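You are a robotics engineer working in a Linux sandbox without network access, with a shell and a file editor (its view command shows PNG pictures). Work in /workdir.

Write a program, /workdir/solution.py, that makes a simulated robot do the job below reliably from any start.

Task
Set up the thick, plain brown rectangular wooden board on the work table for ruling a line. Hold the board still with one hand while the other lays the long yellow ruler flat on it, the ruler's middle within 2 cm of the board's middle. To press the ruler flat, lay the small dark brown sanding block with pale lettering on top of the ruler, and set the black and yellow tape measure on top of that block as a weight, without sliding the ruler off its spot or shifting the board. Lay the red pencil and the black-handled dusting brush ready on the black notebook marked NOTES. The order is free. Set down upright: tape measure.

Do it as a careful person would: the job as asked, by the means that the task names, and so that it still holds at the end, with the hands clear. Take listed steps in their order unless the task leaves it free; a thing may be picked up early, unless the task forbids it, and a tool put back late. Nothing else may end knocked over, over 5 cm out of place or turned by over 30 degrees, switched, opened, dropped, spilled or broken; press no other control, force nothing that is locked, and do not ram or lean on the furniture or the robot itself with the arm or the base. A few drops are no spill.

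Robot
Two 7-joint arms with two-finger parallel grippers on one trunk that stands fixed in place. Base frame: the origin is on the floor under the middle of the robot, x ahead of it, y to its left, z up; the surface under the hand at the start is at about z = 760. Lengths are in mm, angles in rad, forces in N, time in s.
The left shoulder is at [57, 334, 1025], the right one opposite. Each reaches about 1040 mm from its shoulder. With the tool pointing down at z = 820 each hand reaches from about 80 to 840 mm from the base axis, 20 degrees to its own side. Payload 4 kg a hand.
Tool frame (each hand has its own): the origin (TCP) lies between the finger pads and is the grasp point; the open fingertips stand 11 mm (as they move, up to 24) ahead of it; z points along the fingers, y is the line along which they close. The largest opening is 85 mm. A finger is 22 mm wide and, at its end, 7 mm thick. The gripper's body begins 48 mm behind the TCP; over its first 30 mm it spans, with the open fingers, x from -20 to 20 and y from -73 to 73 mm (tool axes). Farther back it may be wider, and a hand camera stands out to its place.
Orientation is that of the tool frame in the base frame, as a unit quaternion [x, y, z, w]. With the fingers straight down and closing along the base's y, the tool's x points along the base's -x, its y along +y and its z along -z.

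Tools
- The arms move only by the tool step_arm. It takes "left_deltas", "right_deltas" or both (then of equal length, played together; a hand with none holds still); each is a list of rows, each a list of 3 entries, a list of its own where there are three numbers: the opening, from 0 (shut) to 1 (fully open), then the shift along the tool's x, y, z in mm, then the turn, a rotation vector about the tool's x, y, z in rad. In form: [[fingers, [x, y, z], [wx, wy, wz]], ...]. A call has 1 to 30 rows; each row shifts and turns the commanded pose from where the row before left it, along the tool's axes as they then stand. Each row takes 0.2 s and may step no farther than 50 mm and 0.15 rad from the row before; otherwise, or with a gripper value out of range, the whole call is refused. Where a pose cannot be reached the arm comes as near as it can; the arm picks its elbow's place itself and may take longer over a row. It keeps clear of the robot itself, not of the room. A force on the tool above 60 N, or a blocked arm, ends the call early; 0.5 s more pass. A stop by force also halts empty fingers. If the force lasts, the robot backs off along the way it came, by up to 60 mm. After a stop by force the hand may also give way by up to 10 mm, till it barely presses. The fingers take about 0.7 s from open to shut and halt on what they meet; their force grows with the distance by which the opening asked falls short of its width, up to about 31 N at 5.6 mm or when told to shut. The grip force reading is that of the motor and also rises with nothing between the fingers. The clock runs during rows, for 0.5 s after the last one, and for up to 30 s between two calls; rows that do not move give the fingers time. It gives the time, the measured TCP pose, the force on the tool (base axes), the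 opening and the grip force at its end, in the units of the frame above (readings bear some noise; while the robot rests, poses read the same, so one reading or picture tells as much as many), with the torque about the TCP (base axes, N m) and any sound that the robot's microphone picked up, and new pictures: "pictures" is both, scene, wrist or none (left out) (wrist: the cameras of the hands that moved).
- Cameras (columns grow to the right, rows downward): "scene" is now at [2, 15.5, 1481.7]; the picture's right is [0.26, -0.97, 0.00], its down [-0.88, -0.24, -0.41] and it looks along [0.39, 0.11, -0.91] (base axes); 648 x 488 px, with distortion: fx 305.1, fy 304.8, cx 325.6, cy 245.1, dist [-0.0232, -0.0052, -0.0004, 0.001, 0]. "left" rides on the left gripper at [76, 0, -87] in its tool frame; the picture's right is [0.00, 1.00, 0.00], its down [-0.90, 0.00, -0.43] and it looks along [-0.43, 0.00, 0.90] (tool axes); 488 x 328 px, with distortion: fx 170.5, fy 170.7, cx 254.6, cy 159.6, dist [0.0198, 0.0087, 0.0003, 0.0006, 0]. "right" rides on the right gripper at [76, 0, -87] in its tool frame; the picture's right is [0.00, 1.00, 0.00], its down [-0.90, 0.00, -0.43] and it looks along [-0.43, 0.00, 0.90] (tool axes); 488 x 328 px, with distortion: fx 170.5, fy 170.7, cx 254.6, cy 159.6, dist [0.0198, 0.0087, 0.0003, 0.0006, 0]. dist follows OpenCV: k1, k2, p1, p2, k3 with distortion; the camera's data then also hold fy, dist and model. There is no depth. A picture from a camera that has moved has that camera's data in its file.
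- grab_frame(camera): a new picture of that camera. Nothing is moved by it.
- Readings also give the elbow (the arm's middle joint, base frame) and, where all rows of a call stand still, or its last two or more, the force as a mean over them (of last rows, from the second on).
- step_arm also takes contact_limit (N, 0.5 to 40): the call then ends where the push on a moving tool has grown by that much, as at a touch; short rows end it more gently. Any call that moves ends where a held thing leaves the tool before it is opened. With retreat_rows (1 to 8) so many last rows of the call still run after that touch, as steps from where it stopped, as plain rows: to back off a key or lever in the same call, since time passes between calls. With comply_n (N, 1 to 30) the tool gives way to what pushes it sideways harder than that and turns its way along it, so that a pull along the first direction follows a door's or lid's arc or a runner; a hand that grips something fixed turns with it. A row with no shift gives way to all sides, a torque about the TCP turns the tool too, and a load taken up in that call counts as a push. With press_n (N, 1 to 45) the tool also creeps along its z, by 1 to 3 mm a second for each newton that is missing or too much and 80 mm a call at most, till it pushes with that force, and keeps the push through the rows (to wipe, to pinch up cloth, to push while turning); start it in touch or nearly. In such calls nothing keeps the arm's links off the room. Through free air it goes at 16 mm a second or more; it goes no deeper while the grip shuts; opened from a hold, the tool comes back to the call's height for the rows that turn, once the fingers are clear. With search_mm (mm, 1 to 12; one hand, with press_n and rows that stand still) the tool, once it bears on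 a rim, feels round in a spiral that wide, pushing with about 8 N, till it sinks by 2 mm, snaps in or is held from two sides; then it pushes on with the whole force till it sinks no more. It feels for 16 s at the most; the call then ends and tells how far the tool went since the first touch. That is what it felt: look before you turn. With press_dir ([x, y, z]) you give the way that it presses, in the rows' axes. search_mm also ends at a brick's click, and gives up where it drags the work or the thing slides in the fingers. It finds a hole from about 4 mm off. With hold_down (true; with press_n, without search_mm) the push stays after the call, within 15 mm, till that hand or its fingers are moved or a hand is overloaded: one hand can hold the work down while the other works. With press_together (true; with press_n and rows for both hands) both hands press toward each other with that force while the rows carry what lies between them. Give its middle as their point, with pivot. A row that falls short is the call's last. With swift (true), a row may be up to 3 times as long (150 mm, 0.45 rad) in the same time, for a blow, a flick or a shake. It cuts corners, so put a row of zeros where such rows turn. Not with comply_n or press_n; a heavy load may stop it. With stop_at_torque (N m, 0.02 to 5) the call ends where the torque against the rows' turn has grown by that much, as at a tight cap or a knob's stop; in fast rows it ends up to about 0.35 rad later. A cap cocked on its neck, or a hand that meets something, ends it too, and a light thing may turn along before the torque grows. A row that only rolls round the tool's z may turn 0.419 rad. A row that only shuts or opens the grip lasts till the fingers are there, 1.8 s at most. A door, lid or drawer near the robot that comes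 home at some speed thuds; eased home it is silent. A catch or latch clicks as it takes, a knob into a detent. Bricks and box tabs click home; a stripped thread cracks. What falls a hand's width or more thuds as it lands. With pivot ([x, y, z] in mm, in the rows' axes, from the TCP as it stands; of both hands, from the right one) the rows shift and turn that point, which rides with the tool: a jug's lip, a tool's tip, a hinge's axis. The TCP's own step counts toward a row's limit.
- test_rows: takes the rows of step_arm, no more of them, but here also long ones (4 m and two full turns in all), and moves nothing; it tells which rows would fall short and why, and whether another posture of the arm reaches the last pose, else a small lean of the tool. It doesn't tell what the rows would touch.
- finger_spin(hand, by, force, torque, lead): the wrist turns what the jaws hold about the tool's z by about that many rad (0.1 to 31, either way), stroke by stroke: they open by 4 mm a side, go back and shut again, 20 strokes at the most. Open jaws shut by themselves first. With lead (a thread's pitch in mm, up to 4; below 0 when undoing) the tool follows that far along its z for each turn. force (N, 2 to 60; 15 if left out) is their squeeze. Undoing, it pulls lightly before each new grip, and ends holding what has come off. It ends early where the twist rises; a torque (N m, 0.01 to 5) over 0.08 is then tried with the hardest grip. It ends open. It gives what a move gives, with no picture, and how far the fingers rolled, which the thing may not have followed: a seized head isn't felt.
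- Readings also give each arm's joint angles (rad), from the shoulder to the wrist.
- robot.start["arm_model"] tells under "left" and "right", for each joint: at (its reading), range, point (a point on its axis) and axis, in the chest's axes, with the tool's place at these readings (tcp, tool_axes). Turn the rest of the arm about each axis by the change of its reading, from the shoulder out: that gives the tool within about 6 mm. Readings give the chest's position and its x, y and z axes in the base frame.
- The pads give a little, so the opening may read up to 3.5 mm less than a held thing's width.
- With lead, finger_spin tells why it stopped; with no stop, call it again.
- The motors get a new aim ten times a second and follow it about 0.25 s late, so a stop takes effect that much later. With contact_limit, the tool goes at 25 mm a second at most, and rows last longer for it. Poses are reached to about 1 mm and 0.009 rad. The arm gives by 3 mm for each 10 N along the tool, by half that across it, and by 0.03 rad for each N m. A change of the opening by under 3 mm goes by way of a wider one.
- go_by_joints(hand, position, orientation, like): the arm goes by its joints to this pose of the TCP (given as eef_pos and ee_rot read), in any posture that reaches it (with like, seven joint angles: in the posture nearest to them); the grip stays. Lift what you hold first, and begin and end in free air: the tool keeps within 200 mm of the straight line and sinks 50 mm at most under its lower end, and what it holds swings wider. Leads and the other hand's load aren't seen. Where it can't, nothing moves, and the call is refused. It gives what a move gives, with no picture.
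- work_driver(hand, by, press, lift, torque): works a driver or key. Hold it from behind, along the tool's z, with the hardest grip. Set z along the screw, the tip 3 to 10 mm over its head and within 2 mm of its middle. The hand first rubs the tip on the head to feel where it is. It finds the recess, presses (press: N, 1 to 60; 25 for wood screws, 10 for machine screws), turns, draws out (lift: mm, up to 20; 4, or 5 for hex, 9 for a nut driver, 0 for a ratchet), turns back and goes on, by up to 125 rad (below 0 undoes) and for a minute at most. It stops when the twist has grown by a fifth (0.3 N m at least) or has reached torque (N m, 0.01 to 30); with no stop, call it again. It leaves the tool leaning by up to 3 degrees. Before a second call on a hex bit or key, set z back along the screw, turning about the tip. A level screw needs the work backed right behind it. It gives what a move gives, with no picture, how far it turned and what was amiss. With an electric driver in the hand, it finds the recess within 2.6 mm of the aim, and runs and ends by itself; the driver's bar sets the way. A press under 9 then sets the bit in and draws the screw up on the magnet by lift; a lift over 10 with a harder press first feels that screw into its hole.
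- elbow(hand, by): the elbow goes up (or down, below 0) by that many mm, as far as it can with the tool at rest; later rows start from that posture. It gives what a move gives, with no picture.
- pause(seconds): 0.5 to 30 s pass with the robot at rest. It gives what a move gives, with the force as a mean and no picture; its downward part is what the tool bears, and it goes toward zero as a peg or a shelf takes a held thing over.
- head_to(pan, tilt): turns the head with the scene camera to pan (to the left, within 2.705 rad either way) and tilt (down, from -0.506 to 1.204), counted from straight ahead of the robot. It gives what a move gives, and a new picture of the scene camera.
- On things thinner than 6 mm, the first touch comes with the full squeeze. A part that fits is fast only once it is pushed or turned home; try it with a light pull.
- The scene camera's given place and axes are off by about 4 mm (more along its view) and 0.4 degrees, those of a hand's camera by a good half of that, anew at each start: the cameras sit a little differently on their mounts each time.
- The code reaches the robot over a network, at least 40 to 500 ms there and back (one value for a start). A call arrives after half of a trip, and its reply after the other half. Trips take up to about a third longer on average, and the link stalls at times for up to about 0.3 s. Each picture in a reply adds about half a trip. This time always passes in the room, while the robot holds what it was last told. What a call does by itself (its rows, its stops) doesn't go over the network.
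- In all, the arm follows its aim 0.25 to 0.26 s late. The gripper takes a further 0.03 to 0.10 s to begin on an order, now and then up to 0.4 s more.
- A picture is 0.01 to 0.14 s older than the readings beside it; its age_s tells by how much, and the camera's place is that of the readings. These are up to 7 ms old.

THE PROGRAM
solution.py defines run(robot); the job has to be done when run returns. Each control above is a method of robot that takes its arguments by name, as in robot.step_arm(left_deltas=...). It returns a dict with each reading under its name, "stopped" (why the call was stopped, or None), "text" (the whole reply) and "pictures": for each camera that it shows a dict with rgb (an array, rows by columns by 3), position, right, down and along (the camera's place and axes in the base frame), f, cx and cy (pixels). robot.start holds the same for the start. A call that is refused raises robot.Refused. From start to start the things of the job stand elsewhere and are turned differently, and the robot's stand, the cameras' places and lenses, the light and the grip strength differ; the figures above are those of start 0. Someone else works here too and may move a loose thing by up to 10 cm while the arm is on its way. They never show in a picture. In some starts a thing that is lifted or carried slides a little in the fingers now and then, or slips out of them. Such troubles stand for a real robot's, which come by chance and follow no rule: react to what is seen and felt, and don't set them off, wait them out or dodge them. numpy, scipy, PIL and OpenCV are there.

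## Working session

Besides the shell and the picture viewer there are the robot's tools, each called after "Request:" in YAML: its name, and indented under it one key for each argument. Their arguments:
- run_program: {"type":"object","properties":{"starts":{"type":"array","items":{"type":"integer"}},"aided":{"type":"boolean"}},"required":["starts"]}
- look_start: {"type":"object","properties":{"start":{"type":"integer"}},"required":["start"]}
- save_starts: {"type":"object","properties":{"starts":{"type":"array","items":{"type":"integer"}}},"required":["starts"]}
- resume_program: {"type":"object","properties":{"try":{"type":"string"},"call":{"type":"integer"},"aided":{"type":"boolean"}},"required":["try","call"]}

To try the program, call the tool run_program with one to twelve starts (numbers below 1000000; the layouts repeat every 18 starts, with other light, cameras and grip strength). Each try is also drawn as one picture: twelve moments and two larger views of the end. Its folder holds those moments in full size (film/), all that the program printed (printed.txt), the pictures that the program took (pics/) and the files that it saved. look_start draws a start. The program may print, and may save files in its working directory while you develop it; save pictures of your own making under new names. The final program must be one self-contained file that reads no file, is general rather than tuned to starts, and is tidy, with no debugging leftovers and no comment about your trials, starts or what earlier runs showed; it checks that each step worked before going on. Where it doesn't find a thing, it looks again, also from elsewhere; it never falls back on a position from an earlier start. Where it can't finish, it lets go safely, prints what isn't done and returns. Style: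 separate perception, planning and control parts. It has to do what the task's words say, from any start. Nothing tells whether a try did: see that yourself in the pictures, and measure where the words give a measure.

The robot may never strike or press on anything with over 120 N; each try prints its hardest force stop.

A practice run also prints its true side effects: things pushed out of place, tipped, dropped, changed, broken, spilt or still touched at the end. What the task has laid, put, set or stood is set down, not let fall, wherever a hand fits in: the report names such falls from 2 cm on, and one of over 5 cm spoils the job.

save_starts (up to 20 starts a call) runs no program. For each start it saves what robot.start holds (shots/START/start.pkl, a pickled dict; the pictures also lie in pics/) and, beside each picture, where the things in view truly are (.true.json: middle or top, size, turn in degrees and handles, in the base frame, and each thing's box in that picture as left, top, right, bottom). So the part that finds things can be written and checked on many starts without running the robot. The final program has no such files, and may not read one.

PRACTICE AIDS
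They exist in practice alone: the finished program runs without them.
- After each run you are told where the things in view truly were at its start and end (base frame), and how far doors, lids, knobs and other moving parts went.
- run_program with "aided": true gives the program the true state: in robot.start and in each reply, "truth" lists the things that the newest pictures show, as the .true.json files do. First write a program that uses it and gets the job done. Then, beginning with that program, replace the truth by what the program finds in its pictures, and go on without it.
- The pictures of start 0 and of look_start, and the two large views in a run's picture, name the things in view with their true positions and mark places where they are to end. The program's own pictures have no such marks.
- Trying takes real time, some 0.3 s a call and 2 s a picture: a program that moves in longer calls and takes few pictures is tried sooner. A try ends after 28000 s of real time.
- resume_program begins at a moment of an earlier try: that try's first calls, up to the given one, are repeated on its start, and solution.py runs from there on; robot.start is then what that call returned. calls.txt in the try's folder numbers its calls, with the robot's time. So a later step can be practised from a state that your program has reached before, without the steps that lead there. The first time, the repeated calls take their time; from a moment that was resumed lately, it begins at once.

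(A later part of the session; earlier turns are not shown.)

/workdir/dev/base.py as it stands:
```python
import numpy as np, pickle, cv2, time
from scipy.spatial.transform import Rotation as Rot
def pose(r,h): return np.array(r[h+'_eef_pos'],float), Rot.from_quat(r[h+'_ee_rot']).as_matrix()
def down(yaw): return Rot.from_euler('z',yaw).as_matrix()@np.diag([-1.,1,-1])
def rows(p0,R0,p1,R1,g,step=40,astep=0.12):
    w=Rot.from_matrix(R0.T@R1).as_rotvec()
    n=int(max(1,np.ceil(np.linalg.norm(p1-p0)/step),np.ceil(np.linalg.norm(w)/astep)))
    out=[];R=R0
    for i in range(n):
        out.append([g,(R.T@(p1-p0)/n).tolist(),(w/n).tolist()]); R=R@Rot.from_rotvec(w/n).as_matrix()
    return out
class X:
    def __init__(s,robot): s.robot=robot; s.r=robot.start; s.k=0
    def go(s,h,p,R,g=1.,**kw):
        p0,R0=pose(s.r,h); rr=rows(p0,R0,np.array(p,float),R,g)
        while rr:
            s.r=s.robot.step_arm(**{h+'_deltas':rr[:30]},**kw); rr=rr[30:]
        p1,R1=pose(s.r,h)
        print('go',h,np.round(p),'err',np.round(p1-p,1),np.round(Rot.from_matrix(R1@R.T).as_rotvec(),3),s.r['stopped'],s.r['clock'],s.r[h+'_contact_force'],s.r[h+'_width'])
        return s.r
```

Request:
run_program:
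  starts: [0]
  aided: true

```text
start 0: the program ran to its end; ended at 81 s after 40 calls; force stops 0; side effects: none; picture: runs/002_start0/film.png
truly, at the start (base frame, mm): ruler middle [226.0, 494.0, 761.0], turned -90.0 degrees; mahogany blank middle [309.0, 138.0, 775.0], turned -85.0 degrees; sanding block middle [785.0, -280.0, 766.0], turned -86.0 degrees; tape measure middle [368.0, 338.0, 793.0], turned -111.0 degrees; pencil middle [403.0, -4.0, 764.0], turned -169.0 degrees; notebook middle [362.0, -157.0, 766.0], turned 61.0 degrees; dusting brush middle [647.0, 157.0, 771.0], turned -15.0 degrees; oil spray button middle [660.0, -150.0, 877.0], slid to -0.0 (shut 0.0, open 5.0); fretboard oil bottle middle [660.0, -150.0, 813.0], turned 175.0 degrees; microfibre cloth middle [591.0, -94.0, 778.0], its own corners [[521.0, -35.0, 793.0], [537.0, -167.0, 763.0], [678.0, -109.0, 777.0], [642.0, -43.0, 786.0]], 43% lying open; parts box lid middle [710.0, -138.0, 783.0], turned -84.0 degrees; small parts box middle [710.0, -138.0, 770.0], turned -84.0 degrees; wax block middle [738.0, -165.0, 770.0], turned -90.0 degrees; wrench case lid middle [620.0, 357.0, 765.0], turned to 180.0 degrees (shut 0.0, open 180.0); long hex key middle [635.0, 333.0, 766.0], turned -67.0 degrees; guitar pick middle [619.0, 363.0, 764.0], turned -85.0 degrees
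truly, at the end (base frame, mm): ruler middle [226.0, 494.0, 761.0], turned -90.0 degrees; mahogany blank middle [309.0, 138.0, 775.0], turned -85.0 degrees; sanding block middle [785.0, -280.0, 766.0], turned -86.0 degrees; tape measure middle [368.0, 338.0, 793.0], turned -111.0 degrees; pencil middle [403.0, -4.0, 764.0], turned -169.0 degrees; notebook middle [362.0, -157.0, 766.0], turned 61.0 degrees; dusting brush middle [647.0, 157.0, 771.0], turned -15.0 degrees; oil spray button middle [660.0, -150.0, 877.0], slid to -0.0 (shut 0.0, open 5.0); wax block middle [738.0, -165.0, 770.0], turned -90.0 degrees; parts box lid middle [710.0, -138.0, 783.0], turned -84.0 degrees; fretboard oil bottle middle [660.0, -150.0, 813.0], turned 175.0 degrees; small parts box middle [710.0, -138.0, 770.0], turned -84.0 degrees; sixth tuning peg middle [896.0, -205.0, 787.0], turned to 0.0 degrees (shut 0.0, open 360.0); small screw middle [811.0, -140.0, 765.0], turned 100.0 degrees; guitar pick middle [770.0, -131.0, 763.0], turned -30.0 degrees; third tuning peg middle [884.0, -130.0, 800.0], turned to 0.0 degrees (shut 0.0, open 360.0)
truly, parts that move: oil spray button slides from 0 (shut) to 5 (open) mm: -0 at the start, -0 to -0 on the way, -0 at the end; wrench case lid turns from 0 (shut) to 180 (open) degrees: 180 at the start, 180 to 180 on the way, 180 at the end; file case lid turns from 0 (shut) to 180 (open) degrees: 180 at the start, 180 to 180 on the way, 180 at the end; sixth tuning peg turns from 0 (shut) to 360 (open) degrees: 0 at the start, 0 to 0 on the way, 0 at the end; fourth tuning peg turns from 0 (shut) to 360 (open) degrees: 0 at the start, 0 to 0 on the way, 0 at the end; third tuning peg turns from 0 (shut) to 360 (open) degrees: 0 at the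 start, 0 to 0 on the way, 0 at the end
with: 8
left_torque: [-0.08, -0.01, 0.02]
left_width: 0.0
left_grasp_force: 22.2
left_joint angles: [-0.86, 0.644, -0.449, 2.084, 0.545, 0.529, 1.581]
left_elbow: [219.8, 525.3, 1363.0]
right_eef_pos: [750.7, -282.4, 880.3]
right_ee_rot: [-0.003, 0.989, -0.002, 0.151]
right_contact_force: [0.5, 0.5, 0.1]
right_mean force: [0.02, 0.11, 0.02]
right_torque: [0.0, -0.01, -0.01]
right_width: 85.3
right_grasp_force: 0.1
right_joint angles: [-0.223, 0.949, -0.693, 1.133, 0.737, 0.976, 2.644]
right_elbow: [388.0, -413.3, 1273.8]
left joints allow a turn about the tool's z of: [2.094, -6.283]
chest position: [-0.1, -0.0, 1024.6]
chest axes: [[1.0, 0.0, 0.0002], [0.0, 1.0, 0.0002], [-0.0002, -0.0002, 1.0]]
head pan, tilt: [0.262, 1.15]
clock: 77.2
left_eef_pos: [379.8, 520.3, 783.6]
left_ee_rot: [-0.707, 0.707, 0.0, 0.0]
left_contact_force: [-1.6, -0.6, 6.8]
left_mean force: [-1.49, -1.12, 7.52]
left_still pressing with: 8
left_torque: [-0.07, 0.04, -0.04]
left_width: 0.0
left_grasp_force: 22.4
left_joint angles: [-0.86, 0.644, -0.449, 2.084, 0.545, 0.529, 1.583]
left_elbow: [219.8, 525.3, 1363.0]
right_eef_pos: [750.7, -282.4, 880.2]
right_ee_rot: [-0.003, 0.989, -0.002, 0.151]
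right_contact_force: [-0.2, -1.1, 0.0]
right_mean force: [-0.07, -0.25, -0.14]
right_torque: [0.04, -0.03, 0.0]
right_width: 85.3
right_grasp_force: 0.1
right_joint angles: [-0.223, 0.949, -0.693, 1.133, 0.737, 0.976, 2.644]
right_elbow: [388.0, -413.3, 1273.8]
chest position: [0.0, 0.1, 1024.6]
chest axes: [[1.0, 0.0, 0.0001], [0.0, 1.0, 0.0001], [-0.0001, -0.0001, 1.0]]
head pan, tilt: [0.262, 1.15]
go left [380 520 950] err [-0.2 -1.7 -2.4] [ 0.006 -0.    -0.006] None 79.0 [-0.4, -0.8, -0.4] 84.9
clock: 80.4
left_eef_pos: [380.1, 518.1, 947.6]
left_ee_rot: [-0.705, 0.71, 0.003, 0.001]
left_contact_force: [0.6, -0.5, 0.0]
left_torque: [-0.02, 0.0, 0.01]
left_width: 84.9
left_grasp_force: 0.2
left_joint angles: [-1.059, 0.342, -0.686, 1.876, 0.258, 1.012, 1.841]
left_elbow: [120.6, 452.3, 1423.2]
right_eef_pos: [750.8, -282.3, 880.2]
right_ee_rot: [-0.003, 0.989, -0.002, 0.151]
right_contact_force: [-0.3, 0.1, -0.3]
right_torque: [0.0, 0.01, -0.02]
right_width: 85.3
right_grasp_force: 0.0
right_joint angles: [-0.223, 0.949, -0.693, 1.133, 0.735, 0.976, 2.646]
right_elbow: [388.0, -413.3, 1273.8]
chest position: [0.1, 0.2, 1024.6]
chest axes: [[1.0, 0.0, 0.0], [0.0, 1.0, 0.0], [0.0, 0.0, 1.0]]
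head pan, tilt: [-0.002, 0.901]
dict_keys(['stopped', 'text', 'taken', 'truth', 'pictures']) taken
```

```bash
cd /workdir; d=runs/002_start0; ls $d $d/pics | head -90 | tr '\n' ' '; grep -v -E '^(left|right|chest|head|clock)' $d/printed.txt | cut -c1-900; head -12 $d/calls.txt | cut -c1-300
```

```text
runs/002_start0: calls.txt film film.png pics printed.txt solution.py  runs/002_start0/pics: 000_left.json 000_left.png 000_right.json 000_right.png 000_scene.json 000_scene.png 003_right.json 003_right.png 003_scene.json 003_scene.png 004_right.json 004_right.png 005_right.json 005_right.png 006_right.json 006_right.png 008_left.json 008_left.png 009_left.json 009_left.png 012_left.json 012_left.png 013_left.json 013_left.png 014_left.json 014_left.png 016_left.json 016_left.png 016_scene.json 016_scene.png 019_left.json 019_left.png 023_left.json 023_left.png 027_left.json 027_left.png 031_left.json 031_left.png 035_left.json 035_left.png 039_left.json 039_left.png 043_left.json 043_left.png 050_scene.json 050_scene.png 051_left.json 051_left.png ['Refused', 'start']
dict_keys(['stopped', 'text', 'clock', 'left_eef_pos', 'left_ee_rot', 'left_contact_force', 'left_torque', 'left_width', 'left_grasp_force', 'left_joint angles', 'left_elbow', 'right_eef_pos', 'right_ee_rot', 'right_contact_force', 'right_torque', 'right_width', 'right_grasp_force', 'right_joint angles', 'right_elbow', 'chest position', 'chest axes', 'head pan, tilt', 'truth', 'pictures', 'arm_model'])
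{'stopped': None, 'text': 'right hand would fall short: row 1 (row 1: joint 4 at its end (1 is at the shoulder); short by 147.0 mm and 0.0 rad; no clear posture reaches the last pose from here)', 'right hand would fall short': 'row 1 (row 1: joint 4 at its end (1 is at the shoulder); short by 147.0 mm and 0.0 rad; no clear posture reaches the last pose from here)', 'truth': [{'name': 'ruler', 'centre': [226.0, 494.0, 761.0], 'size': [312.0, 34.0, 3.0], 'yaw': -90.0, 'tilt': 0, 'foot_top_z': [760.0, 763.0]}, {'name': 'mahogany blank', 'centre': [309.0, 138.0, 775.0], 'size': [200.0, 120.0, 30.0], 'yaw': -85.0, 'tilt': 0, 'foot_top_z': [760.0, 790.0]}, {'name': 'sanding block', 'centre': [785.0, -280.0, 766.0], 'size': [60.0, 110.0, 13.0], 'yaw': -86.0, 'tilt': 0, 'foot_top_z': [760.0, 773.0]}, {'name': 'tape measure', 'centre': [368.0, 338.0, 793.0], 'size': [72.0, 32.0, 67.0], 'yaw': -11
{'stopped': None, 'text': 'right hand would fall short: row 2, 3 (row 2: joint 7 at its end (1 is at the shoulder); short by 1.0 mm and 0.541 rad; another posture of the arm reaches the last pose)', 'right hand would fall short': 'row 2, 3 (row 2: joint 7 at its end (1 is at the shoulder); short by 1.0 mm and 0.541 rad; another posture of the arm reaches the last pose)', 'truth': [{'name': 'ruler', 'centre': [226.0, 494.0, 761.0], 'size': [312.0, 34.0, 3.0], 'yaw': -90.0, 'tilt': 0, 'foot_top_z': [760.0, 763.0]}, {'name': 'mahogany blank', 'centre': [309.0, 138.0, 775.0], 'size': [200.0, 120.0, 30.0], 'yaw': -85.0, 'tilt': 0, 'foot_top_z': [760.0, 790.0]}, {'name': 'sanding block', 'centre': [785.0, -280.0, 766.0], 'size': [60.0, 110.0, 13.0], 'yaw': -86.0, 'tilt': 0, 'foot_top_z': [760.0, 773.0]}, {'name': 'tape measure', 'centre': [368.0, 338.0, 793.0], 'size': [72.0, 32.0, 67.0], 'yaw
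go right [403  -4 900] err [-0.5  1.3  1.5] [-0.002 -0.     0.004] None 2.3 [0.7, 0.1, -0.1] 85.3
go right [ 362 -157  900] err [-0.3 -0.8 -0.7] [ 0.01  -0.002  0.   ] None 4.1 [0.1, 0.9, 0.3] 85.3
[[-0.95533649  0.          0.29552021]
 [ 0.          1.          0.        ]
 [-0.29552021  0.         -0.95533649]]
go right [ 600 -280  960] err [ 0.   1.6 -0.2] [-0.002  0.006 -0.006] None 6.3 [0.7, 0.8, -0.3] 85.3
go right [ 750 -280  880] err [ 0.9 -2.2 -0.2] [-0.007 -0.001  0.005] None 8.3 [1.4, 0.2, 0.6] 85.3
go left [640 157 900] err [ 0.8 -0.2  0. ] [-0.001  0.004  0.001] None 10.7 [-0.3, 0.3, -0.8] 85.1
go left [640 157 840] err [-0.6  0.9 -0.8] [ 0.003 -0.004  0.001] None 12.0 [-0.2, -0.5, 0.9] 85.1
go left [640 157 920] err [ 0.8 -0.8 -0.1] [-0.004  0.001 -0.007] None 13.5 [-0.4, -0.7, -1.0] 85.1
go left [309 138 920] err [ 0.  -0.7  1.1] [0.004 0.004 0.006] None 16.2 [-0.3, 1.3, 0.6] 85.1
go left [368 338 920] err [-0.7 -0.4  1. ] [-0.01  -0.    -0.001] None 18.3 [0.5, -0.1, -0.7] 85.1
go left [368 338 880] err [ 0.6  1.6 -2.1] [ 0.006 -0.001  0.004] None 21.8 [0.6, -0.2, 0.4] 85.1
go left [226 494 880] err [ 1.5  0.4 -0.7] [ 0.001 -0.004 -0.006] None 23.8 [-0.2, -0.1, -0.9] 85.1
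go left [380 520 795] err [-1.6  0.3  2.2] [-0.001  0.004  0.002] None 25.9 [0.6, 0.0, 0.0] 85.1
1.0 85.1 [378.7, 520.2, 770.7] [0.2, -0.4, -0.1] stopped in row 27 (left hand): the force on the tool changed by as much as was asked; the commanded pose now lies on the row's line, as far along as the tool got 33.6
go left [380 520 795] err [ 0.1 -1.1  0.1] [ 0.001 -0.001  0.001] None 34.7 [1.1, 0.8, -0.1] 68.3
0.8 68.3 [380.4, 519.8, 776.6] [-0.5, -0.5, 0.0] stopped in row 21 (left hand): the force on the tool changed by as much as was asked; the commanded pose now lies on the row's line, as far along as the tool got 40.9
go left [380 520 795] err [-1.4 -0.3  0.3] [ 0.003 -0.     0.001] None 42.0 [0.0, -0.2, -0.7] 51.4
0.6 51.4 [379.4, 520.5, 780.6] [0.2, -0.2, -0.3] stopped in row 16 (left hand): the force on the tool changed by as much as was asked; the commanded pose now lies on the row's line, as far along as the tool got 47.3
go left [380 520 795] err [0.8 0.1 0.4] [0.    0.    0.001] None 48.9 [-0.2, 0.3, -0.1] 38.4
0.45 38.4 [380.3, 519.2, 782.9] [-0.9, 0.6, 0.6] stopped in row 14 (left hand): the force on the tool changed by as much as was asked; the commanded pose now lies on the row's line, as far along as the tool got 53.8
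go left [380 520 795] err [-0.6 -0.9  0.6] [0.    0.    0.001] None 55.4 [0.2, 0.8, 0.1] 25.3
0.3 25.3 [379.7, 520.6, 783.9] [1.5, 0.2, 0.8] stopped in row 14 (left hand): the force on the tool changed by as much as was asked; the commanded pose now lies on the row's line, as far along as the tool got 60.3
go left [380 520 795] err [0.4 0.1 0.3] [0.    0.    0.001] None 61.3 [-0.4, 0.2, 0.4] 12.3
0.15 12.3 [379.8, 519.8, 784.5] [0.1, 0.3, 0.6] stopped in row 12 (left hand): the force on the tool changed by as much as was asked; the commanded pose now lies on the row's line, as far along as the tool got 65.9
go left [380 520 795] err [0.5 0.1 0.1] [0.    0.    0.001] None 67.5 [0.6, -0.6, -0.2] 0.0
0.0 0.0 [379.8, 520.2, 783.7] [-0.8, -0.5, 0.2] stopped in row 14 (left hand): the force on the tool changed by as much as was asked; the commanded pose now lies on the row's line, as far along as the tool got 72.3
stopped in row 14 (left hand): the force on the tool changed by as much as was asked; the commanded pose now lies on the row's line, as far along as the tool got
[379.8, 520.3, 783.7] [-0.3, -0.5, -0.2]
go left [380 520 950] err [-0.2 -1.7 -2.4] [ 0.006 -0.    -0.006] None 79.0 [-0.4, -0.8, -0.4] 84.9
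dict_keys(['stopped', 'text', 'taken', 'truth', 'pictures']) taken
1 0.2 s test_rows
2 0.4 s test_rows
3 2.3 s step_arm
4 4.1 s step_arm
5 6.3 s step_arm
6 8.3 s step_arm
7 10.7 s step_arm
8 12.0 s step_arm
9 13.5 s step_arm
10 16.2 s step_arm
11 18.3 s step_arm
12 21.8 s step_arm
```

View /workdir/runs/002_start0/film.png

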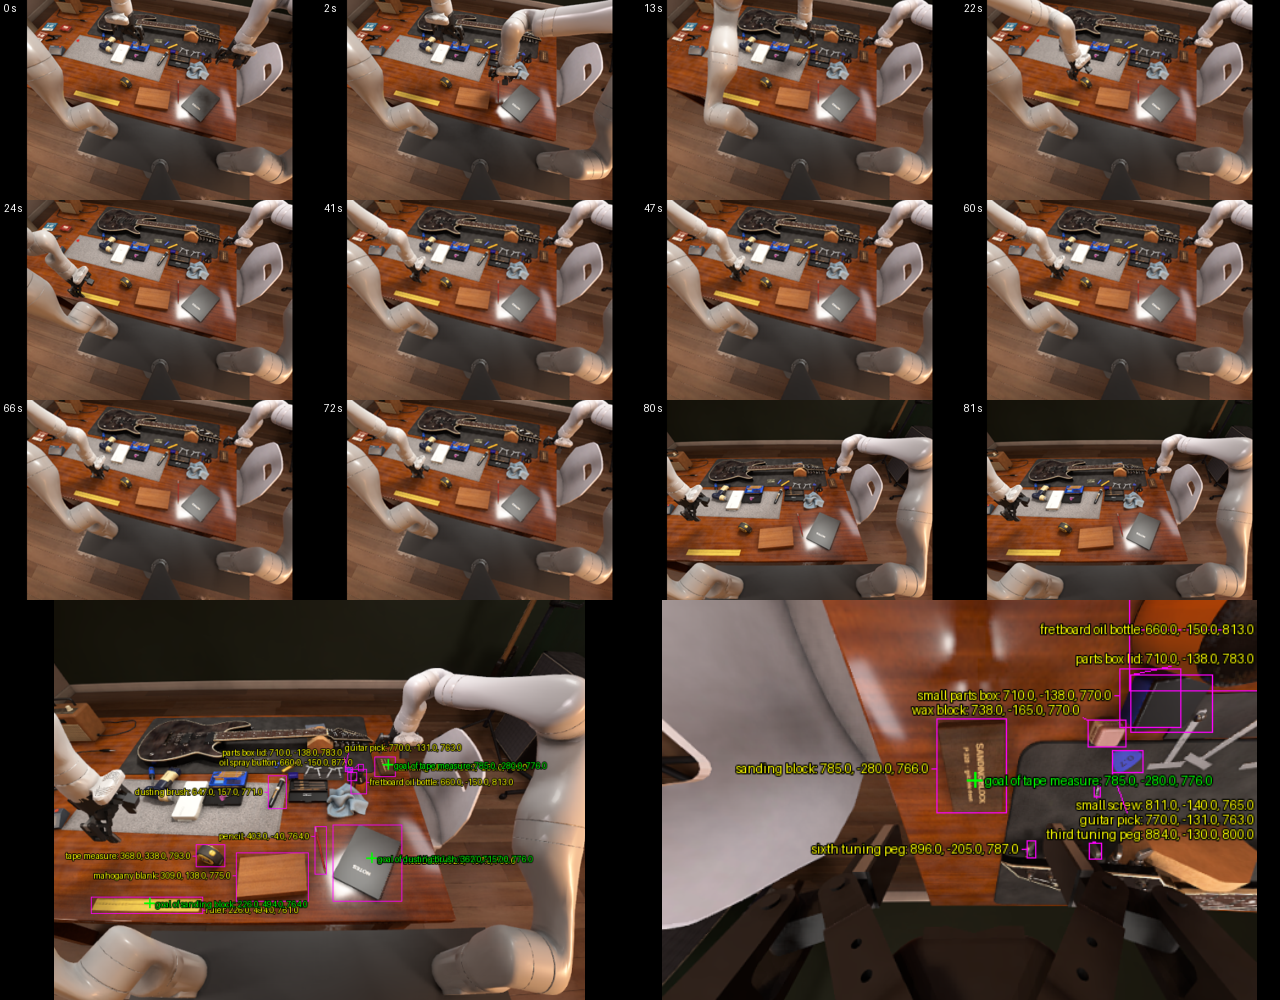

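```bash
cd /workdir; cat > dev/mont.py <<'E'
import sys,cv2,numpy as np,os
def mont(files,out,cols=3,scale=1.0,labels=None):
    ims=[]
    for i,f in enumerate(files):
        im=cv2.imread(f) if isinstance(f,str) else f.copy()
        if scale!=1: im=cv2.resize(im,None,fx=scale,fy=scale,interpolation=cv2.INTER_CUBIC if scale>1 else cv2.INTER_AREA)
        lab=labels[i] if labels else (os.path.basename(f)[:-4] if isinstance(f,str) else '')
        cv2.putText(im,lab,(3,im.shape[0]-6),0,0.45,(0,255,0),1)
        ims.append(im)
    h=max(i.shape[0] for i in ims); w=max(i.shape[1] for i in ims)
    rows=(len(ims)+cols-1)//cols
    M=np.zeros((rows*h,cols*w,3),np.uint8)
    for i,im in enumerate(ims): M[i//cols*h:i//cols*h+im.shape[0],i%cols*w:i%cols*w+im.shape[1]]=im
    cv2.imwrite(out,M)
if __name__=='__main__':
    mont(sys.argv[4:],sys.argv[1],int(sys.argv[2]),float(sys.argv[3]))
E
p=runs/002_start0/pics; python3 dev/mont.py view/a.png 3 1.3 $p/003_right.png $p/004_right.png $p/006_right.png $p/008_left.png $p/009_left.png $p/012_left.png $p/013_left.png $p/014_left.png $p/016_left.png
```

```text
(no output)
```

View /workdir/view/a.png

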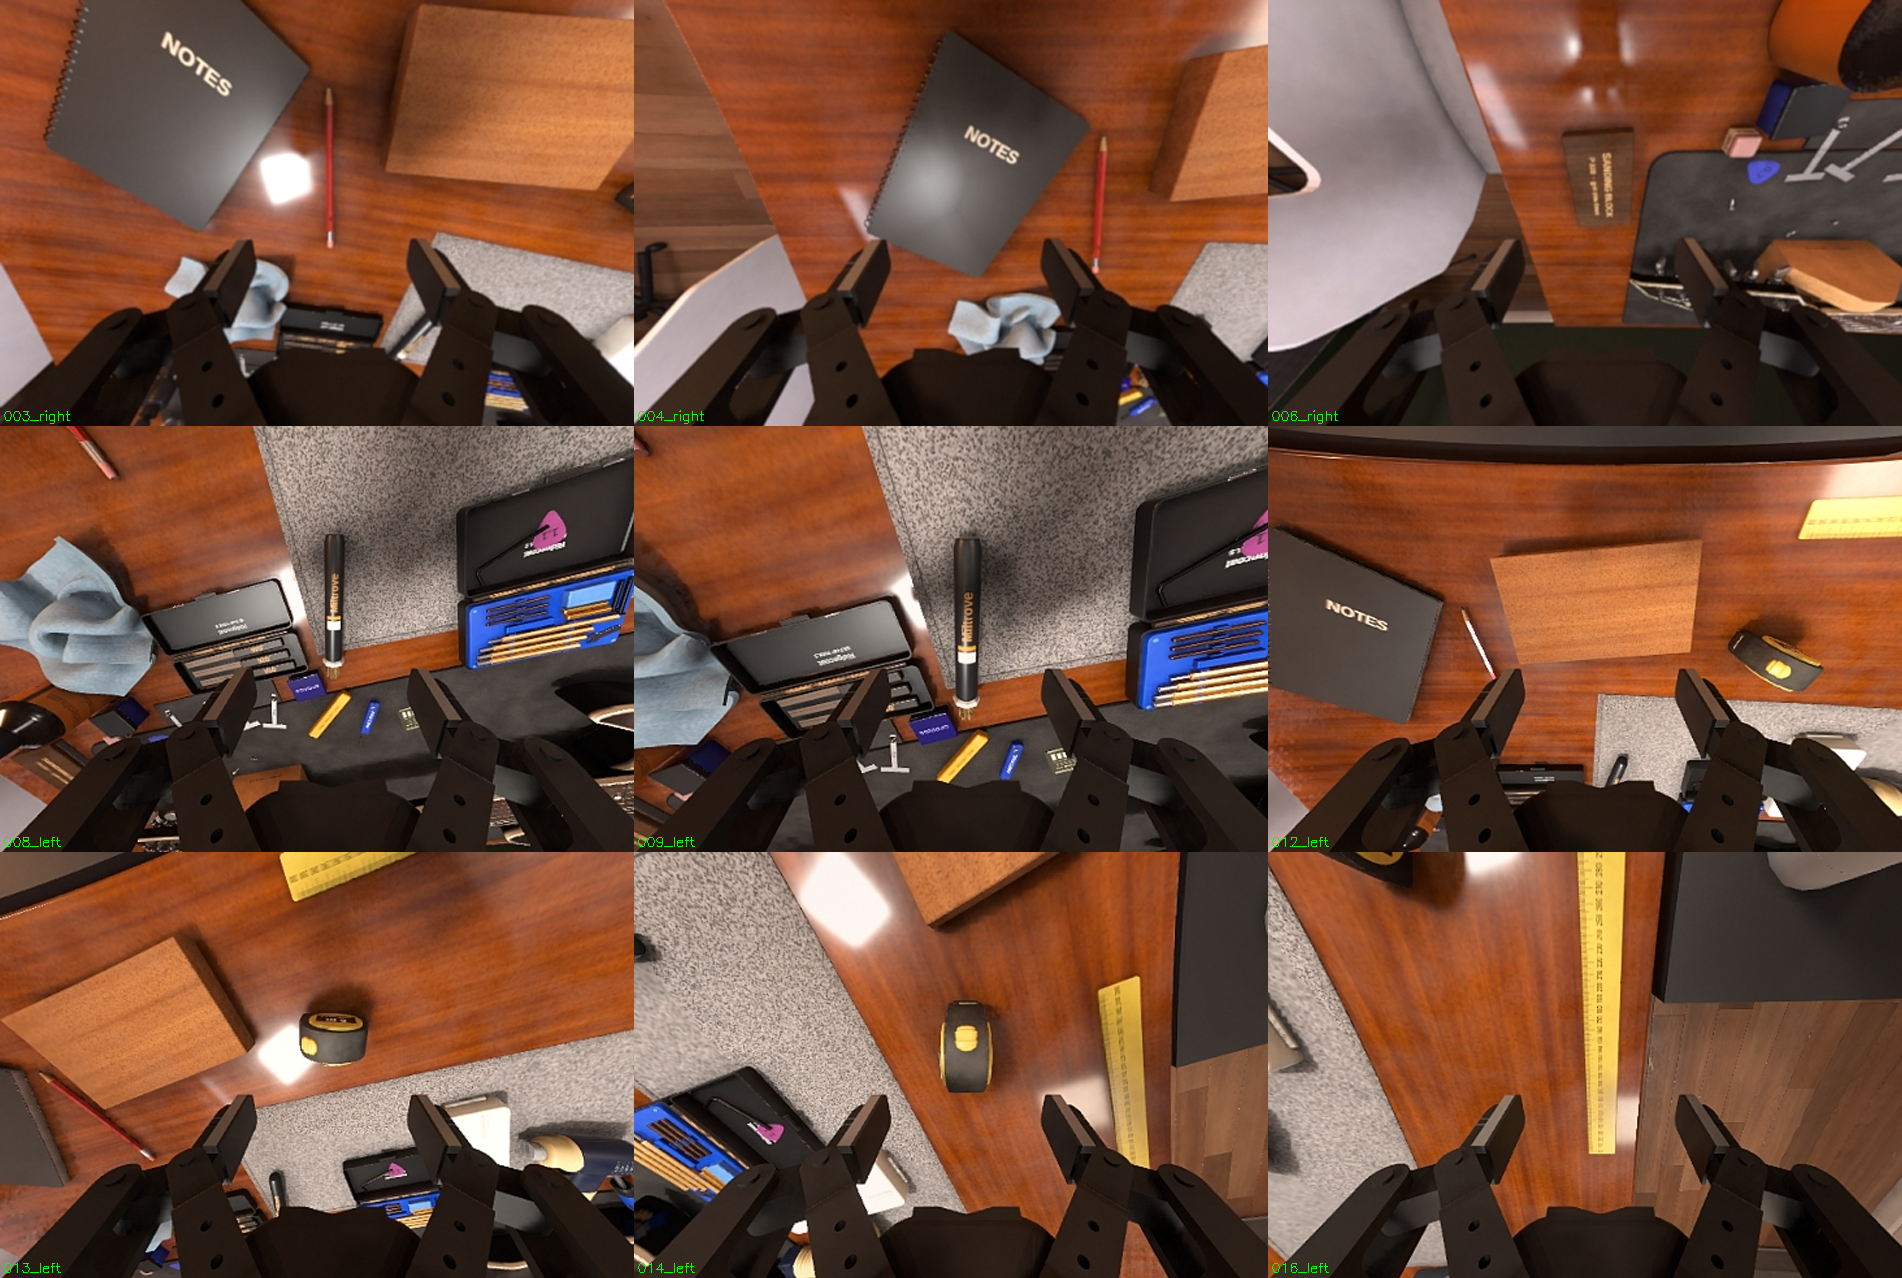

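```bash
cd /workdir; cat dev/base.py > solution.py; cat >> solution.py <<'E'
def ori(hd,tilt=0,roll=0): return Rot.from_euler('ZXY',[hd,roll,-tilt]).as_matrix()@np.diag([-1.,1,-1])
def run(robot):
    rng=np.random.default_rng(0)
    r=robot.start; log=[]
    t0=time.time()
    for h,sg in (('left',1),('right',-1)):
        p,R=pose(r,h); hd=0.; tl=0.
        def go(p1,hd1,tl1):
            nonlocal p,R,hd,tl,r
            n=int(max(1,np.ceil(np.linalg.norm(p1-p)/45),np.ceil((abs(hd1-hd)+abs(tl1-tl))/0.14)))
            rr=[];pa,Ra=p,R
            for i in range(1,n+1):
                pb=p+(p1-p)*i/n; Rb=ori(hd+(hd1-hd)*i/n,tl+(tl1-tl)*i/n)
                rr.append([1,(Ra.T@(pb-pa)).tolist(),Rot.from_matrix(Ra.T@Rb).as_rotvec().tolist()]); pa,Ra=pb,Rb
            c0=r['clock']
            while rr:
                r=robot.step_arm(**{h+'_deltas':rr[:30]}); rr=rr[30:]
            pm,Rm=pose(r,h); e=pm-p1; er=Rot.from_matrix(Rm@Ra.T).as_rotvec()
            print(h,np.round(p1),round(hd1,2),round(tl1,2),'err',np.round(e,1),np.round(er,3),r[h+'_joint angles'],n,round(r['clock']-c0,1),r['stopped'],[ (k,v) for k,v in r.items() if 'short' in k or 'allow' in k])
            log.append((h,pm,Rm,r[h+'_joint angles'],r[h+'_elbow']))
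            p,R,hd,tl=p1,Ra,hd1,tl1
            if np.linalg.norm(e)>5 or np.linalg.norm(er)>0.03: p,R=pm,Rm
        go(np.array([450,sg*330,950.]),1.5,0)
        for i in range(14):
            az=sg*rng.uniform(-0.7,0.9); rad=rng.uniform(200,620)
            p1=np.array([57+rad*np.cos(az),sg*334+rad*np.sin(az),rng.uniform(930,980) if rad>380 else rng.uniform(860,900)])
            if rad<=380: go(np.array([p1[0],p1[1],940]),hd,tl)
            go(p1,az+np.pi+rng.uniform(-1.7,1.7),rng.uniform(-0.2,0.2))
            if rad<=380: go(np.array([p1[0],p1[1],940]),hd,tl)
        go(np.array([330,sg*560,1050.]),np.pi,0)
    r=robot.head_to(pan=0.15,tilt=0.95)
    pickle.dump((log,robot.start['arm_model']),open('log.pkl','wb'))
    print(time.time()-t0)
E
```

```text
(no output)
```

Request:
run_program:
  starts: [3]

```text
start 3: the program crashed; ended at 78 s after 36 calls; force stops 0; side effects: none; picture: runs/003_start3/film.png
truly, at the start (base frame, mm): ruler middle [276.0, 382.0, 761.0], turned -90.0 degrees; mahogany blank middle [283.0, 84.0, 775.0], turned 1.0 degrees; sanding block middle [785.0, -330.0, 766.0], turned -86.0 degrees; tape measure middle [212.0, 235.0, 793.0], turned 170.0 degrees; pencil middle [275.0, -40.0, 764.0], turned 174.0 degrees; notebook middle [330.0, -205.0, 766.0], turned -77.0 degrees; dusting brush middle [647.0, 107.0, 771.0], turned -15.0 degrees; oil spray button middle [661.0, -200.0, 877.0], slid to -0.0 (shut 0.0, open 5.0); fretboard oil bottle middle [661.0, -200.0, 813.0], turned 175.0 degrees; microfibre cloth middle [591.0, -144.0, 778.0], its own corners [[521.0, -85.0, 793.0], [537.0, -217.0, 763.0], [679.0, -158.0, 777.0], [642.0, -93.0, 786.0]], 43% lying open; parts box lid middle [710.0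, -188.0, 783.0], turned -84.0 degrees; small parts box middle [710.0, -188.0, 770.0], turned -84.0 degrees; wax block middle [738.0, -215.0, 770.0], turned -90.0 degrees; long hex key middle [635.0, 283.0, 766.0], turned -67.0 degrees; wrench case lid middle [620.0, 307.0, 765.0], turned to 180.0 degrees (shut 0.0, open 180.0); file case lid middle [621.0, -12.0, 763.0], turned to 180.0 degrees (shut 0.0, open 180.0)
truly, at the end (base frame, mm): ruler middle [276.0, 382.0, 761.0], turned -90.0 degrees; mahogany blank middle [283.0, 84.0, 775.0], turned 1.0 degrees; sanding block middle [785.0, -330.0, 766.0], turned -86.0 degrees; tape measure middle [212.0, 235.0, 793.0], turned 170.0 degrees; pencil middle [275.0, -40.0, 764.0], turned 174.0 degrees; notebook middle [330.0, -205.0, 766.0], turned -77.0 degrees; dusting brush middle [647.0, 107.0, 771.0], turned -15.0 degrees; oil spray button middle [661.0, -200.0, 877.0], slid to -0.0 (shut 0.0, open 5.0); fretboard oil bottle middle [661.0, -200.0, 813.0], turned 175.0 degrees; microfibre cloth middle [591.0, -144.0, 778.0], its own corners [[521.0, -85.0, 793.0], [537.0, -217.0, 763.0], [679.0, -158.0, 777.0], [642.0, -93.0, 786.0]], 43% lying open; parts box lid middle [710.0, -188.0, 783.0], turned -84.0 degrees; small parts box middle [710.0, -188.0, 770.0], turned -84.0 degrees; wax block middle [738.0, -215.0, 770.0], turned -90.0 degrees; winder chuck middle [604.0, 496.0, 785.0], turned to -0.0 degrees (shut 0.0, open 360.0); guitar pick middle [770.0, -181.0, 763.0], turned -30.0 degrees; grey table runner middle [587.0, 470.0, 761.0], turned -93.0 degrees
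truly, parts that move: oil spray button slides from 0 (shut) to 5 (open) mm: -0 at the start, -0 to -0 on the way, -0 at the end; wrench case lid turns from 0 (shut) to 180 (open) degrees: 180 at the start, 180 to 180 on the way, 180 at the end; file case lid turns from 0 (shut) to 180 (open) degrees: 180 at the start, 180 to 180 on the way, 180 at the end; sanitiser lid turns from 0 (shut) to 100 (open) degrees: -0 at the start, -0 to -0 on the way, -0 at the end; sanitiser start button slides from 0 (shut) to 1 (open) mm: -0 at the start, -0 to -0 on the way, -0 at the end; winder chuck turns from 0 (shut) to 360 (open) degrees: -0 at the start, -0 to -0 on the way, -0 at the end; winder trigger slides from 0 (shut) to 4 (open) mm: -0 at the start, -0 to -0 on the way, -0 at the end
 joints allow a turn about the tool's z of", [3.316, -4.363])]
left [340. 319. 940.] 1.77 -0.18 err [-1.9 -0.5  1.3] [-0.002 -0.001  0.002] [-0.353, 0.072, -0.199, 2.187, -0.215, 0.888, 1.662] 4 2.4 None [("left joints allow a turn about the tool's z of", [1.396, -4.712])]
left [340. 319. 864.] 3.36 -0.08 err [ 0.9 -1.6  0.9] [ 0.001 -0.002  0.   ] [0.047, 0.206, -0.023, 2.36, 0.063, 0.499, -0.344] 13 3.5 None [("left joints allow a turn about the tool's z of", [5.061, -4.538])]
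left [340. 319. 940.] 3.36 -0.08 err [-1.6 -1.5  0.5] [ 0.003 -0.002 -0.002] [0.038, 0.021, -0.031, 2.225, 0.038, 0.815, -0.314] 2 1.3 None [("left joints allow a turn about the tool's z of", [3.316, -2.618])]
left [321. 438. 940.] 3.36 -0.08 err [-1.7 -1.4  0.5] [-0.003 -0.     0.   ] [-0.213, 0.019, 0.204, 2.225, -0.028, 0.817, 0.216] 3 1.4 None [("left joints allow a turn about the tool's z of", [2.793, -3.142])]
left [321. 438. 898.] 3.06 -0.16 err [-0.5 -1.   1.1] [0.005 0.001 0.001] [-0.286, 0.079, 0.211, 2.36, -0.182, 0.576, 0.724] 3 1.4 None [("left joints allow a turn about the tool's z of", [2.443, -3.84])]
left [321. 438. 940.] 3.06 -0.16 err [-2.4  0.1  0.9] [ 0.006 -0.003  0.002] [-0.272, -0.023, 0.215, 2.279, -0.112, 0.749, 0.648] 1 1.0 None [("left joints allow a turn about the tool's z of", [2.269, -3.665])]
left [ 330.  560. 1050.] 3.14 0 err [-0.3 -2.7  0.6] [-0.006 -0.006 -0.004] [-0.401, 0.113, 0.349, 1.728, -0.047, 1.307, 0.766] 4 1.7 None [("left joints allow a turn about the tool's z of", [2.269, -3.84])]
right [ 450. -330.  950.] 1.5 0 err [12.9  8.9 19.9] [ 0.004 -0.002 -0.325] [-0.639, 1.335, -2.121, 1.735, 1.21, 2.049, 3.063] 11 2.7 None [("right joints allow a turn about the tool's z of", [6.283, 0.0])]
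Traceback (most recent call last):
  File "solution.py", line 48, in run
    go(p1,az+np.pi+rng.uniform(-1.7,1.7),rng.uniform(-0.2,0.2))
    ~~^^^^^^^^^^^^^^^^^^^^^^^^^^^^^^^^^^^^^^^^^^^^^^^^^^^^^^^^^
  File "solution.py", line 37, in go
    r=robot.step_arm(**{h+'_deltas':rr[:30]}); rr=rr[30:]
Refused: row 1 steps farther than a row can; nothing moved
```

```bash
cd /workdir; sed -e 's/\[("left joints allow a turn about the tool.s z of",//' runs/003_start3/printed.txt | head -34 | cut -c1-200
```

```text
left [450. 330. 950.] 1.5 0 err [0.2 1.8 0.8] [-0.001  0.001  0.003] [-0.199, 0.314, -0.244, 1.822, 0.086, 1.018, 1.559] 11 2.9 None  [2.618, -5.934])]
left [354. 432. 940.] 1.5 0 err [0.1 0.2 0.2] [-0.003  0.     0.001] [-0.489, 0.157, -0.168, 2.07, 0.03, 0.918, 1.946] 4 1.8 None  [1.222, -5.236])]
left [354. 432. 862.] 1.82 0.13 err [0.  0.3 0.2] [ 0.003 -0.001  0.001] [-0.267, 0.314, -0.066, 2.211, 0.25, 0.637, 1.325] 4 1.7 None  [2.967, -6.109])]
left [354. 432. 940.] 1.82 0.13 err [0.2 1.8 0.8] [ 0.002 -0.005 -0.001] [-0.304, 0.15, -0.096, 2.082, 0.178, 0.916, 1.424] 2 1.2 None  [1.745, -4.712])]
left [387. 647. 966.] 4.05 0.17 err [0.4 0.6 0.3] [-0.001 -0.001  0.002] [-0.541, 0.555, 0.41, 1.414, -0.216, 1.395, 0.063] 17 4.2 None  [4.014, -3.84])]
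left [222. 448. 940.] 4.05 0.17 err [ 1.6  2.5 -0.9] [ 0.003 -0.001 -0.003] [-0.328, 0.023, 0.38, 2.244, -0.049, 1.044, -0.169] 6 2.2 None  [3.142, -2.793])]
left [222. 448. 894.] 2.16 0.09 err [ 0.1  0.  -0.1] [-0.005  0.001  0.001] [-0.248, 0.002, 0.255, 2.452, 0.136, 0.703, 1.377] 15 3.9 None  [1.571, -4.363])]
left [222. 448. 940.] 2.16 0.09 err [-1.1  0.1  1. ] [-0.003  0.001  0.003] [-0.236, -0.119, 0.239, 2.351, 0.147, 0.923, 1.363] 2 1.2 None  [1.745, -4.538])]
left [571. 105. 957.] 2.04 -0.03 err [-0.7  2.7  1.9] [ 0.002 -0.001 -0.001] [0.344, 0.639, -0.101, 1.241, 0.045, 1.239, 0.661] 11 3.8 None  [2.967, -4.363])]
left [257. 180. 940.] 2.04 -0.03 err [1.9 0.9 3.6] [-0.001 -0.001 -0.001] [0.403, -0.016, -0.213, 2.246, -0.023, 0.883, 0.499] 8 3.2 None  [2.443, -3.491])]
left [257. 180. 887.] 2.99 0.05 err [ 1.2 -1.1  1.2] [ 0.003 -0.     0.004] [0.469, 0.159, -0.169, 2.302, 0.009, 0.726, -0.494] 8 2.5 None  [5.236, -2.618])]
left [257. 180. 940.] 2.99 0.05 err [ 0.9 -2.2  0.9] [ 0.002 -0.     0.002] [0.457, 0.042, -0.173, 2.199, -0.016, 0.941, -0.469] 2 1.4 None  [3.491, -2.618])]
left [674. 281. 979.] 3.69 0.06 err [ 1.4 -0.1  1.8] [-0.001  0.004 -0.004] [0.103, 0.859, 0.124, 0.744, -0.126, 1.597, -0.559] 10 2.9 None  [3.84, -2.618])]
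left [391. 476. 940.] 3.69 0.06 err [ 1.1 -2.2  1.1] [-0.003 -0.003  0.003] [-0.274, 0.29, 0.185, 1.885, -0.072, 1.031, -0.052] 8 2.4 None  [4.538, -4.189])]
left [391. 476. 865.] 4.3 0.01 err [-0.4 -0.9  2.5] [0.002 0.    0.003] [-0.188, 0.389, 0.304, 2.053, -0.178, 0.731, -0.553] 5 1.9 None  [5.061, -3.491])]
left [391. 476. 940.] 4.3 0.01 err [-1.2 -0.8  1.2] [ 0.002 -0.004  0.   ] [-0.154, 0.255, 0.335, 1.943, -0.108, 0.965, -0.616] 2 1.2 None  [5.061, -3.665])]
left [453. 252. 974.] 4.41 -0.06 err [-1.5  1.2  0.7] [-0.003 -0.002  0.   ] [0.382, 0.281, 0.194, 1.773, 0.0, 1.086, -1.47] 6 2.8 None  [5.76, -1.745])]
left [385. 405. 940.] 4.41 -0.06 err [-1.1 -1.1  3.1] [-0.004 -0.001  0.   ] [0.084, 0.168, 0.311, 2.051, -0.005, 0.902, -1.047] 4 2.4 None  [4.363, -2.094])]
left [385. 405. 884.] 2.8 -0.04 err [-0.3 -0.6  1.8] [-0.001 -0.001  0.003] [-0.251, 0.271, 0.005, 2.147, -0.042, 0.686, 0.621] 12 3.9 None  [4.014, -5.061])]
left [385. 405. 940.] 2.8 -0.04 err [ 0.4 -0.6  2.6] [-0.001 -0.003  0.001] [-0.248, 0.166, 0.007, 2.047, -0.035, 0.89, 0.609] 2 1.3 None  [2.618, -3.84])]
left [278. 530. 940.] 2.8 -0.04 err [-0.7 -1.2  0.5] [-0.001 -0.001  0.003] [-0.595, 0.093, 0.209, 2.143, -0.077, 0.89, 1.185] 4 2.4 None  [1.92, -4.363])]
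left [278. 530. 885.] 2.45 0.13 err [-0.7 -0.2  1. ] [-0.     0.003 -0.001] [-0.483, 0.243, 0.154, 2.201, 0.138, 0.74, 1.22] 4 2.3 None  [3.316, -5.934])]
left [278. 530. 940.] 2.45 0.13 err [-1.3  0.4  1.1] [-0.001 -0.001 -0.001] [-0.482, 0.129, 0.15, 2.107, 0.134, 0.942, 1.241] 2 1.3 None  [1.92, -4.363])]
left [312. 493. 940.] 2.45 0.13 err [-1.2 -0.4  1.1] [-0.     0.003 -0.001] [-0.374, 0.155, 0.091, 2.075, 0.134, 0.972, 1.077] 2 1.2 None  [2.094, -5.76])]
left [312. 493. 895.] 2.2 -0.07 err [-0.5 -1.1  1.1] [0.003 0.001 0.003] [-0.59, 0.204, 0.066, 2.196, -0.113, 0.745, 1.676] 4 1.6 None  [3.142, -6.109])]
left [312. 493. 940.] 2.2 -0.07 err [-0.3 -0.4  0.6] [ 0.002 -0.003  0.007] [-0.583, 0.117, 0.07, 2.115, -0.091, 0.909, 1.644] 1 1.0 None  [1.396, -4.887])]
left [406. 161. 970.] 1.77 -0.18 err [0.8 0.2 1.6] [-0.001 -0.001  0.004] [0.026, 0.225, -0.36, 1.897, -0.091, 0.937, 1.049] 8 3.2 None  [3.316, -4.363])]
left [340. 319. 940.] 1.77 -0.18 err [-1.9 -0.5  1.3] [-0.002 -0.001  0.002] [-0.353, 0.072, -0.199, 2.187, -0.215, 0.888, 1.662] 4 2.4 None  [1.396, -4.712])]
left [340. 319. 864.] 3.36 -0.08 err [ 0.9 -1.6  0.9] [ 0.001 -0.002  0.   ] [0.047, 0.206, -0.023, 2.36, 0.063, 0.499, -0.344] 13 3.5 None  [5.061, -4.538])]
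left [340. 319. 940.] 3.36 -0.08 err [-1.6 -1.5  0.5] [ 0.003 -0.002 -0.002] [0.038, 0.021, -0.031, 2.225, 0.038, 0.815, -0.314] 2 1.3 None  [3.316, -2.618])]
left [321. 438. 940.] 3.36 -0.08 err [-1.7 -1.4  0.5] [-0.003 -0.     0.   ] [-0.213, 0.019, 0.204, 2.225, -0.028, 0.817, 0.216] 3 1.4 None  [2.793, -3.142])]
left [321. 438. 898.] 3.06 -0.16 err [-0.5 -1.   1.1] [0.005 0.001 0.001] [-0.286, 0.079, 0.211, 2.36, -0.182, 0.576, 0.724] 3 1.4 None  [2.443, -3.84])]
left [321. 438. 940.] 3.06 -0.16 err [-2.4  0.1  0.9] [ 0.006 -0.003  0.002] [-0.272, -0.023, 0.215, 2.279, -0.112, 0.749, 0.648] 1 1.0 None  [2.269, -3.665])]
left [ 330.  560. 1050.] 3.14 0 err [-0.3 -2.7  0.6] [-0.006 -0.006 -0.004] [-0.401, 0.113, 0.349, 1.728, -0.047, 1.307, 0.766] 4 1.7 None  [2.269, -3.84])]
```

```bash
cd /workdir; cat >> dev/base.py <<'E'
def ori(hd,tilt=0,roll=0): return Rot.from_euler('ZXY',[hd,roll,-tilt]).as_matrix()@np.diag([-1.,1,-1])
class Y:
    def __init__(s,robot):
        s.robot=robot; s.r=robot.start; s.st={h:(np.array(s.r[h+'_eef_pos']),np.zeros(3)) for h in ('left','right')}; s.log=[]
    def go(s,h,p1,a1,g=1.,**kw):
        p,a=s.st[h]; p1=np.array(p1,float); a1=np.array(a1,float)
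        n=int(max(1,np.ceil(np.linalg.norm(p1-p)/45),np.ceil(np.abs(a1-a).sum()/0.14)))
        rr=[];pa,Ra=p,ori(*a)
        for i in range(1,n+1):
            pb=p+(p1-p)*i/n; Rb=ori(*(a+(a1-a)*i/n))
            rr.append([g,(Ra.T@(pb-pa)).tolist(),Rot.from_matrix(Ra.T@Rb).as_rotvec().tolist()]); pa,Ra=pb,Rb
        while rr:
            s.r=s.robot.step_arm(**{h+'_deltas':rr[:30]},**(kw if len(rr)<=30 else {})); rr=rr[30:]
        pm,Rm=pose(s.r,h); s.st[h]=(p1,a1)
        print(h,np.round(p1),a1,'err',np.round(pm-p1,1),np.round(Rot.from_matrix(Rm@Ra.T).as_rotvec(),3),s.r[h+'_joint angles'],s.r['stopped'])
        if s.r.get('pictures'): s.log.append(s.r)
        return s.r
E
cat dev/base.py > solution.py; cat >> solution.py <<'E'
def run(robot):
    y=Y(robot); pi=np.pi
    y.go('left',[450,300,1000],[pi/2,0,0]); y.go('right',[450,-250,1000],[-pi,0,0])
    # left camera looks sideways at the right hand
    y.go('right',[450,-80,950],[-pi,0,0])
    y.go('left',[450,130,960],[pi/2,-pi/2,0],pictures='both')
    y.go('right',[450,-80,950],[-pi/2,0,0]); y.log.append(robot.grab_frame(camera='left'))
    y.go('right',[450,-80,950],[-pi,0,0],g=0.); y.go('right',[450,-80,950],[-pi,0,0],g=0.);y.log.append(robot.grab_frame(camera='left'))
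    y.go('right',[400,-250,950],[-pi,0,0])
    y.go('right',[520,-250,900],[-pi,-1.2,0],pictures='wrist')
    y.go('right',[480,-330,900],[-pi-0.8,-1.2,0],pictures='wrist')
    y.go('right',[300,-520,1000],[-pi,0,0])
    y.go('left',[450,300,960],[pi,0,0])
    y.go('left',[560,180,850],[pi-0.26,-0.9,0],pictures='wrist')
    y.go('left',[560,180,930],[pi-0.26,0,0])
    y.go('left',[660,157,830],[pi-0.26,-0.3,0],pictures='wrist')
    y.go('left',[660,157,930],[pi-0.26,-0.3,0])
    y.go('left',[640,177,850],[pi/2-0.26,-0.3,0],pictures='wrist')
    y.go('left',[560,180,930],[pi-0.26,0,0])
    d=np.array([np.cos(-0.367),np.sin(-0.367),0])
    c=np.array([368,338,793.])
    y.go('left',c+[0,0,140]-d*60,[pi-0.367,0,0])
    y.go('left',c+[0,0,20]-d*75,[pi-0.367,-0.7,0],pictures='wrist')
    y.go('left',c+[0,0,140]-d*60,[pi-0.367,0,0])
    y.go('left',c+[0,0,140],[1.204,0,0])
    y.go('left',c+[0,0,70],[1.204,0,0],pictures='wrist')
    y.go('left',c+[0,0,140],[1.204,0,0])
    y.go('left',[300,520,1000],[pi,0,0])
    y.log.append(robot.head_to(pan=0.15,tilt=0.95))
    pickle.dump(y.log,open('log.pkl','wb'))
E
```

```text
(no output)
```

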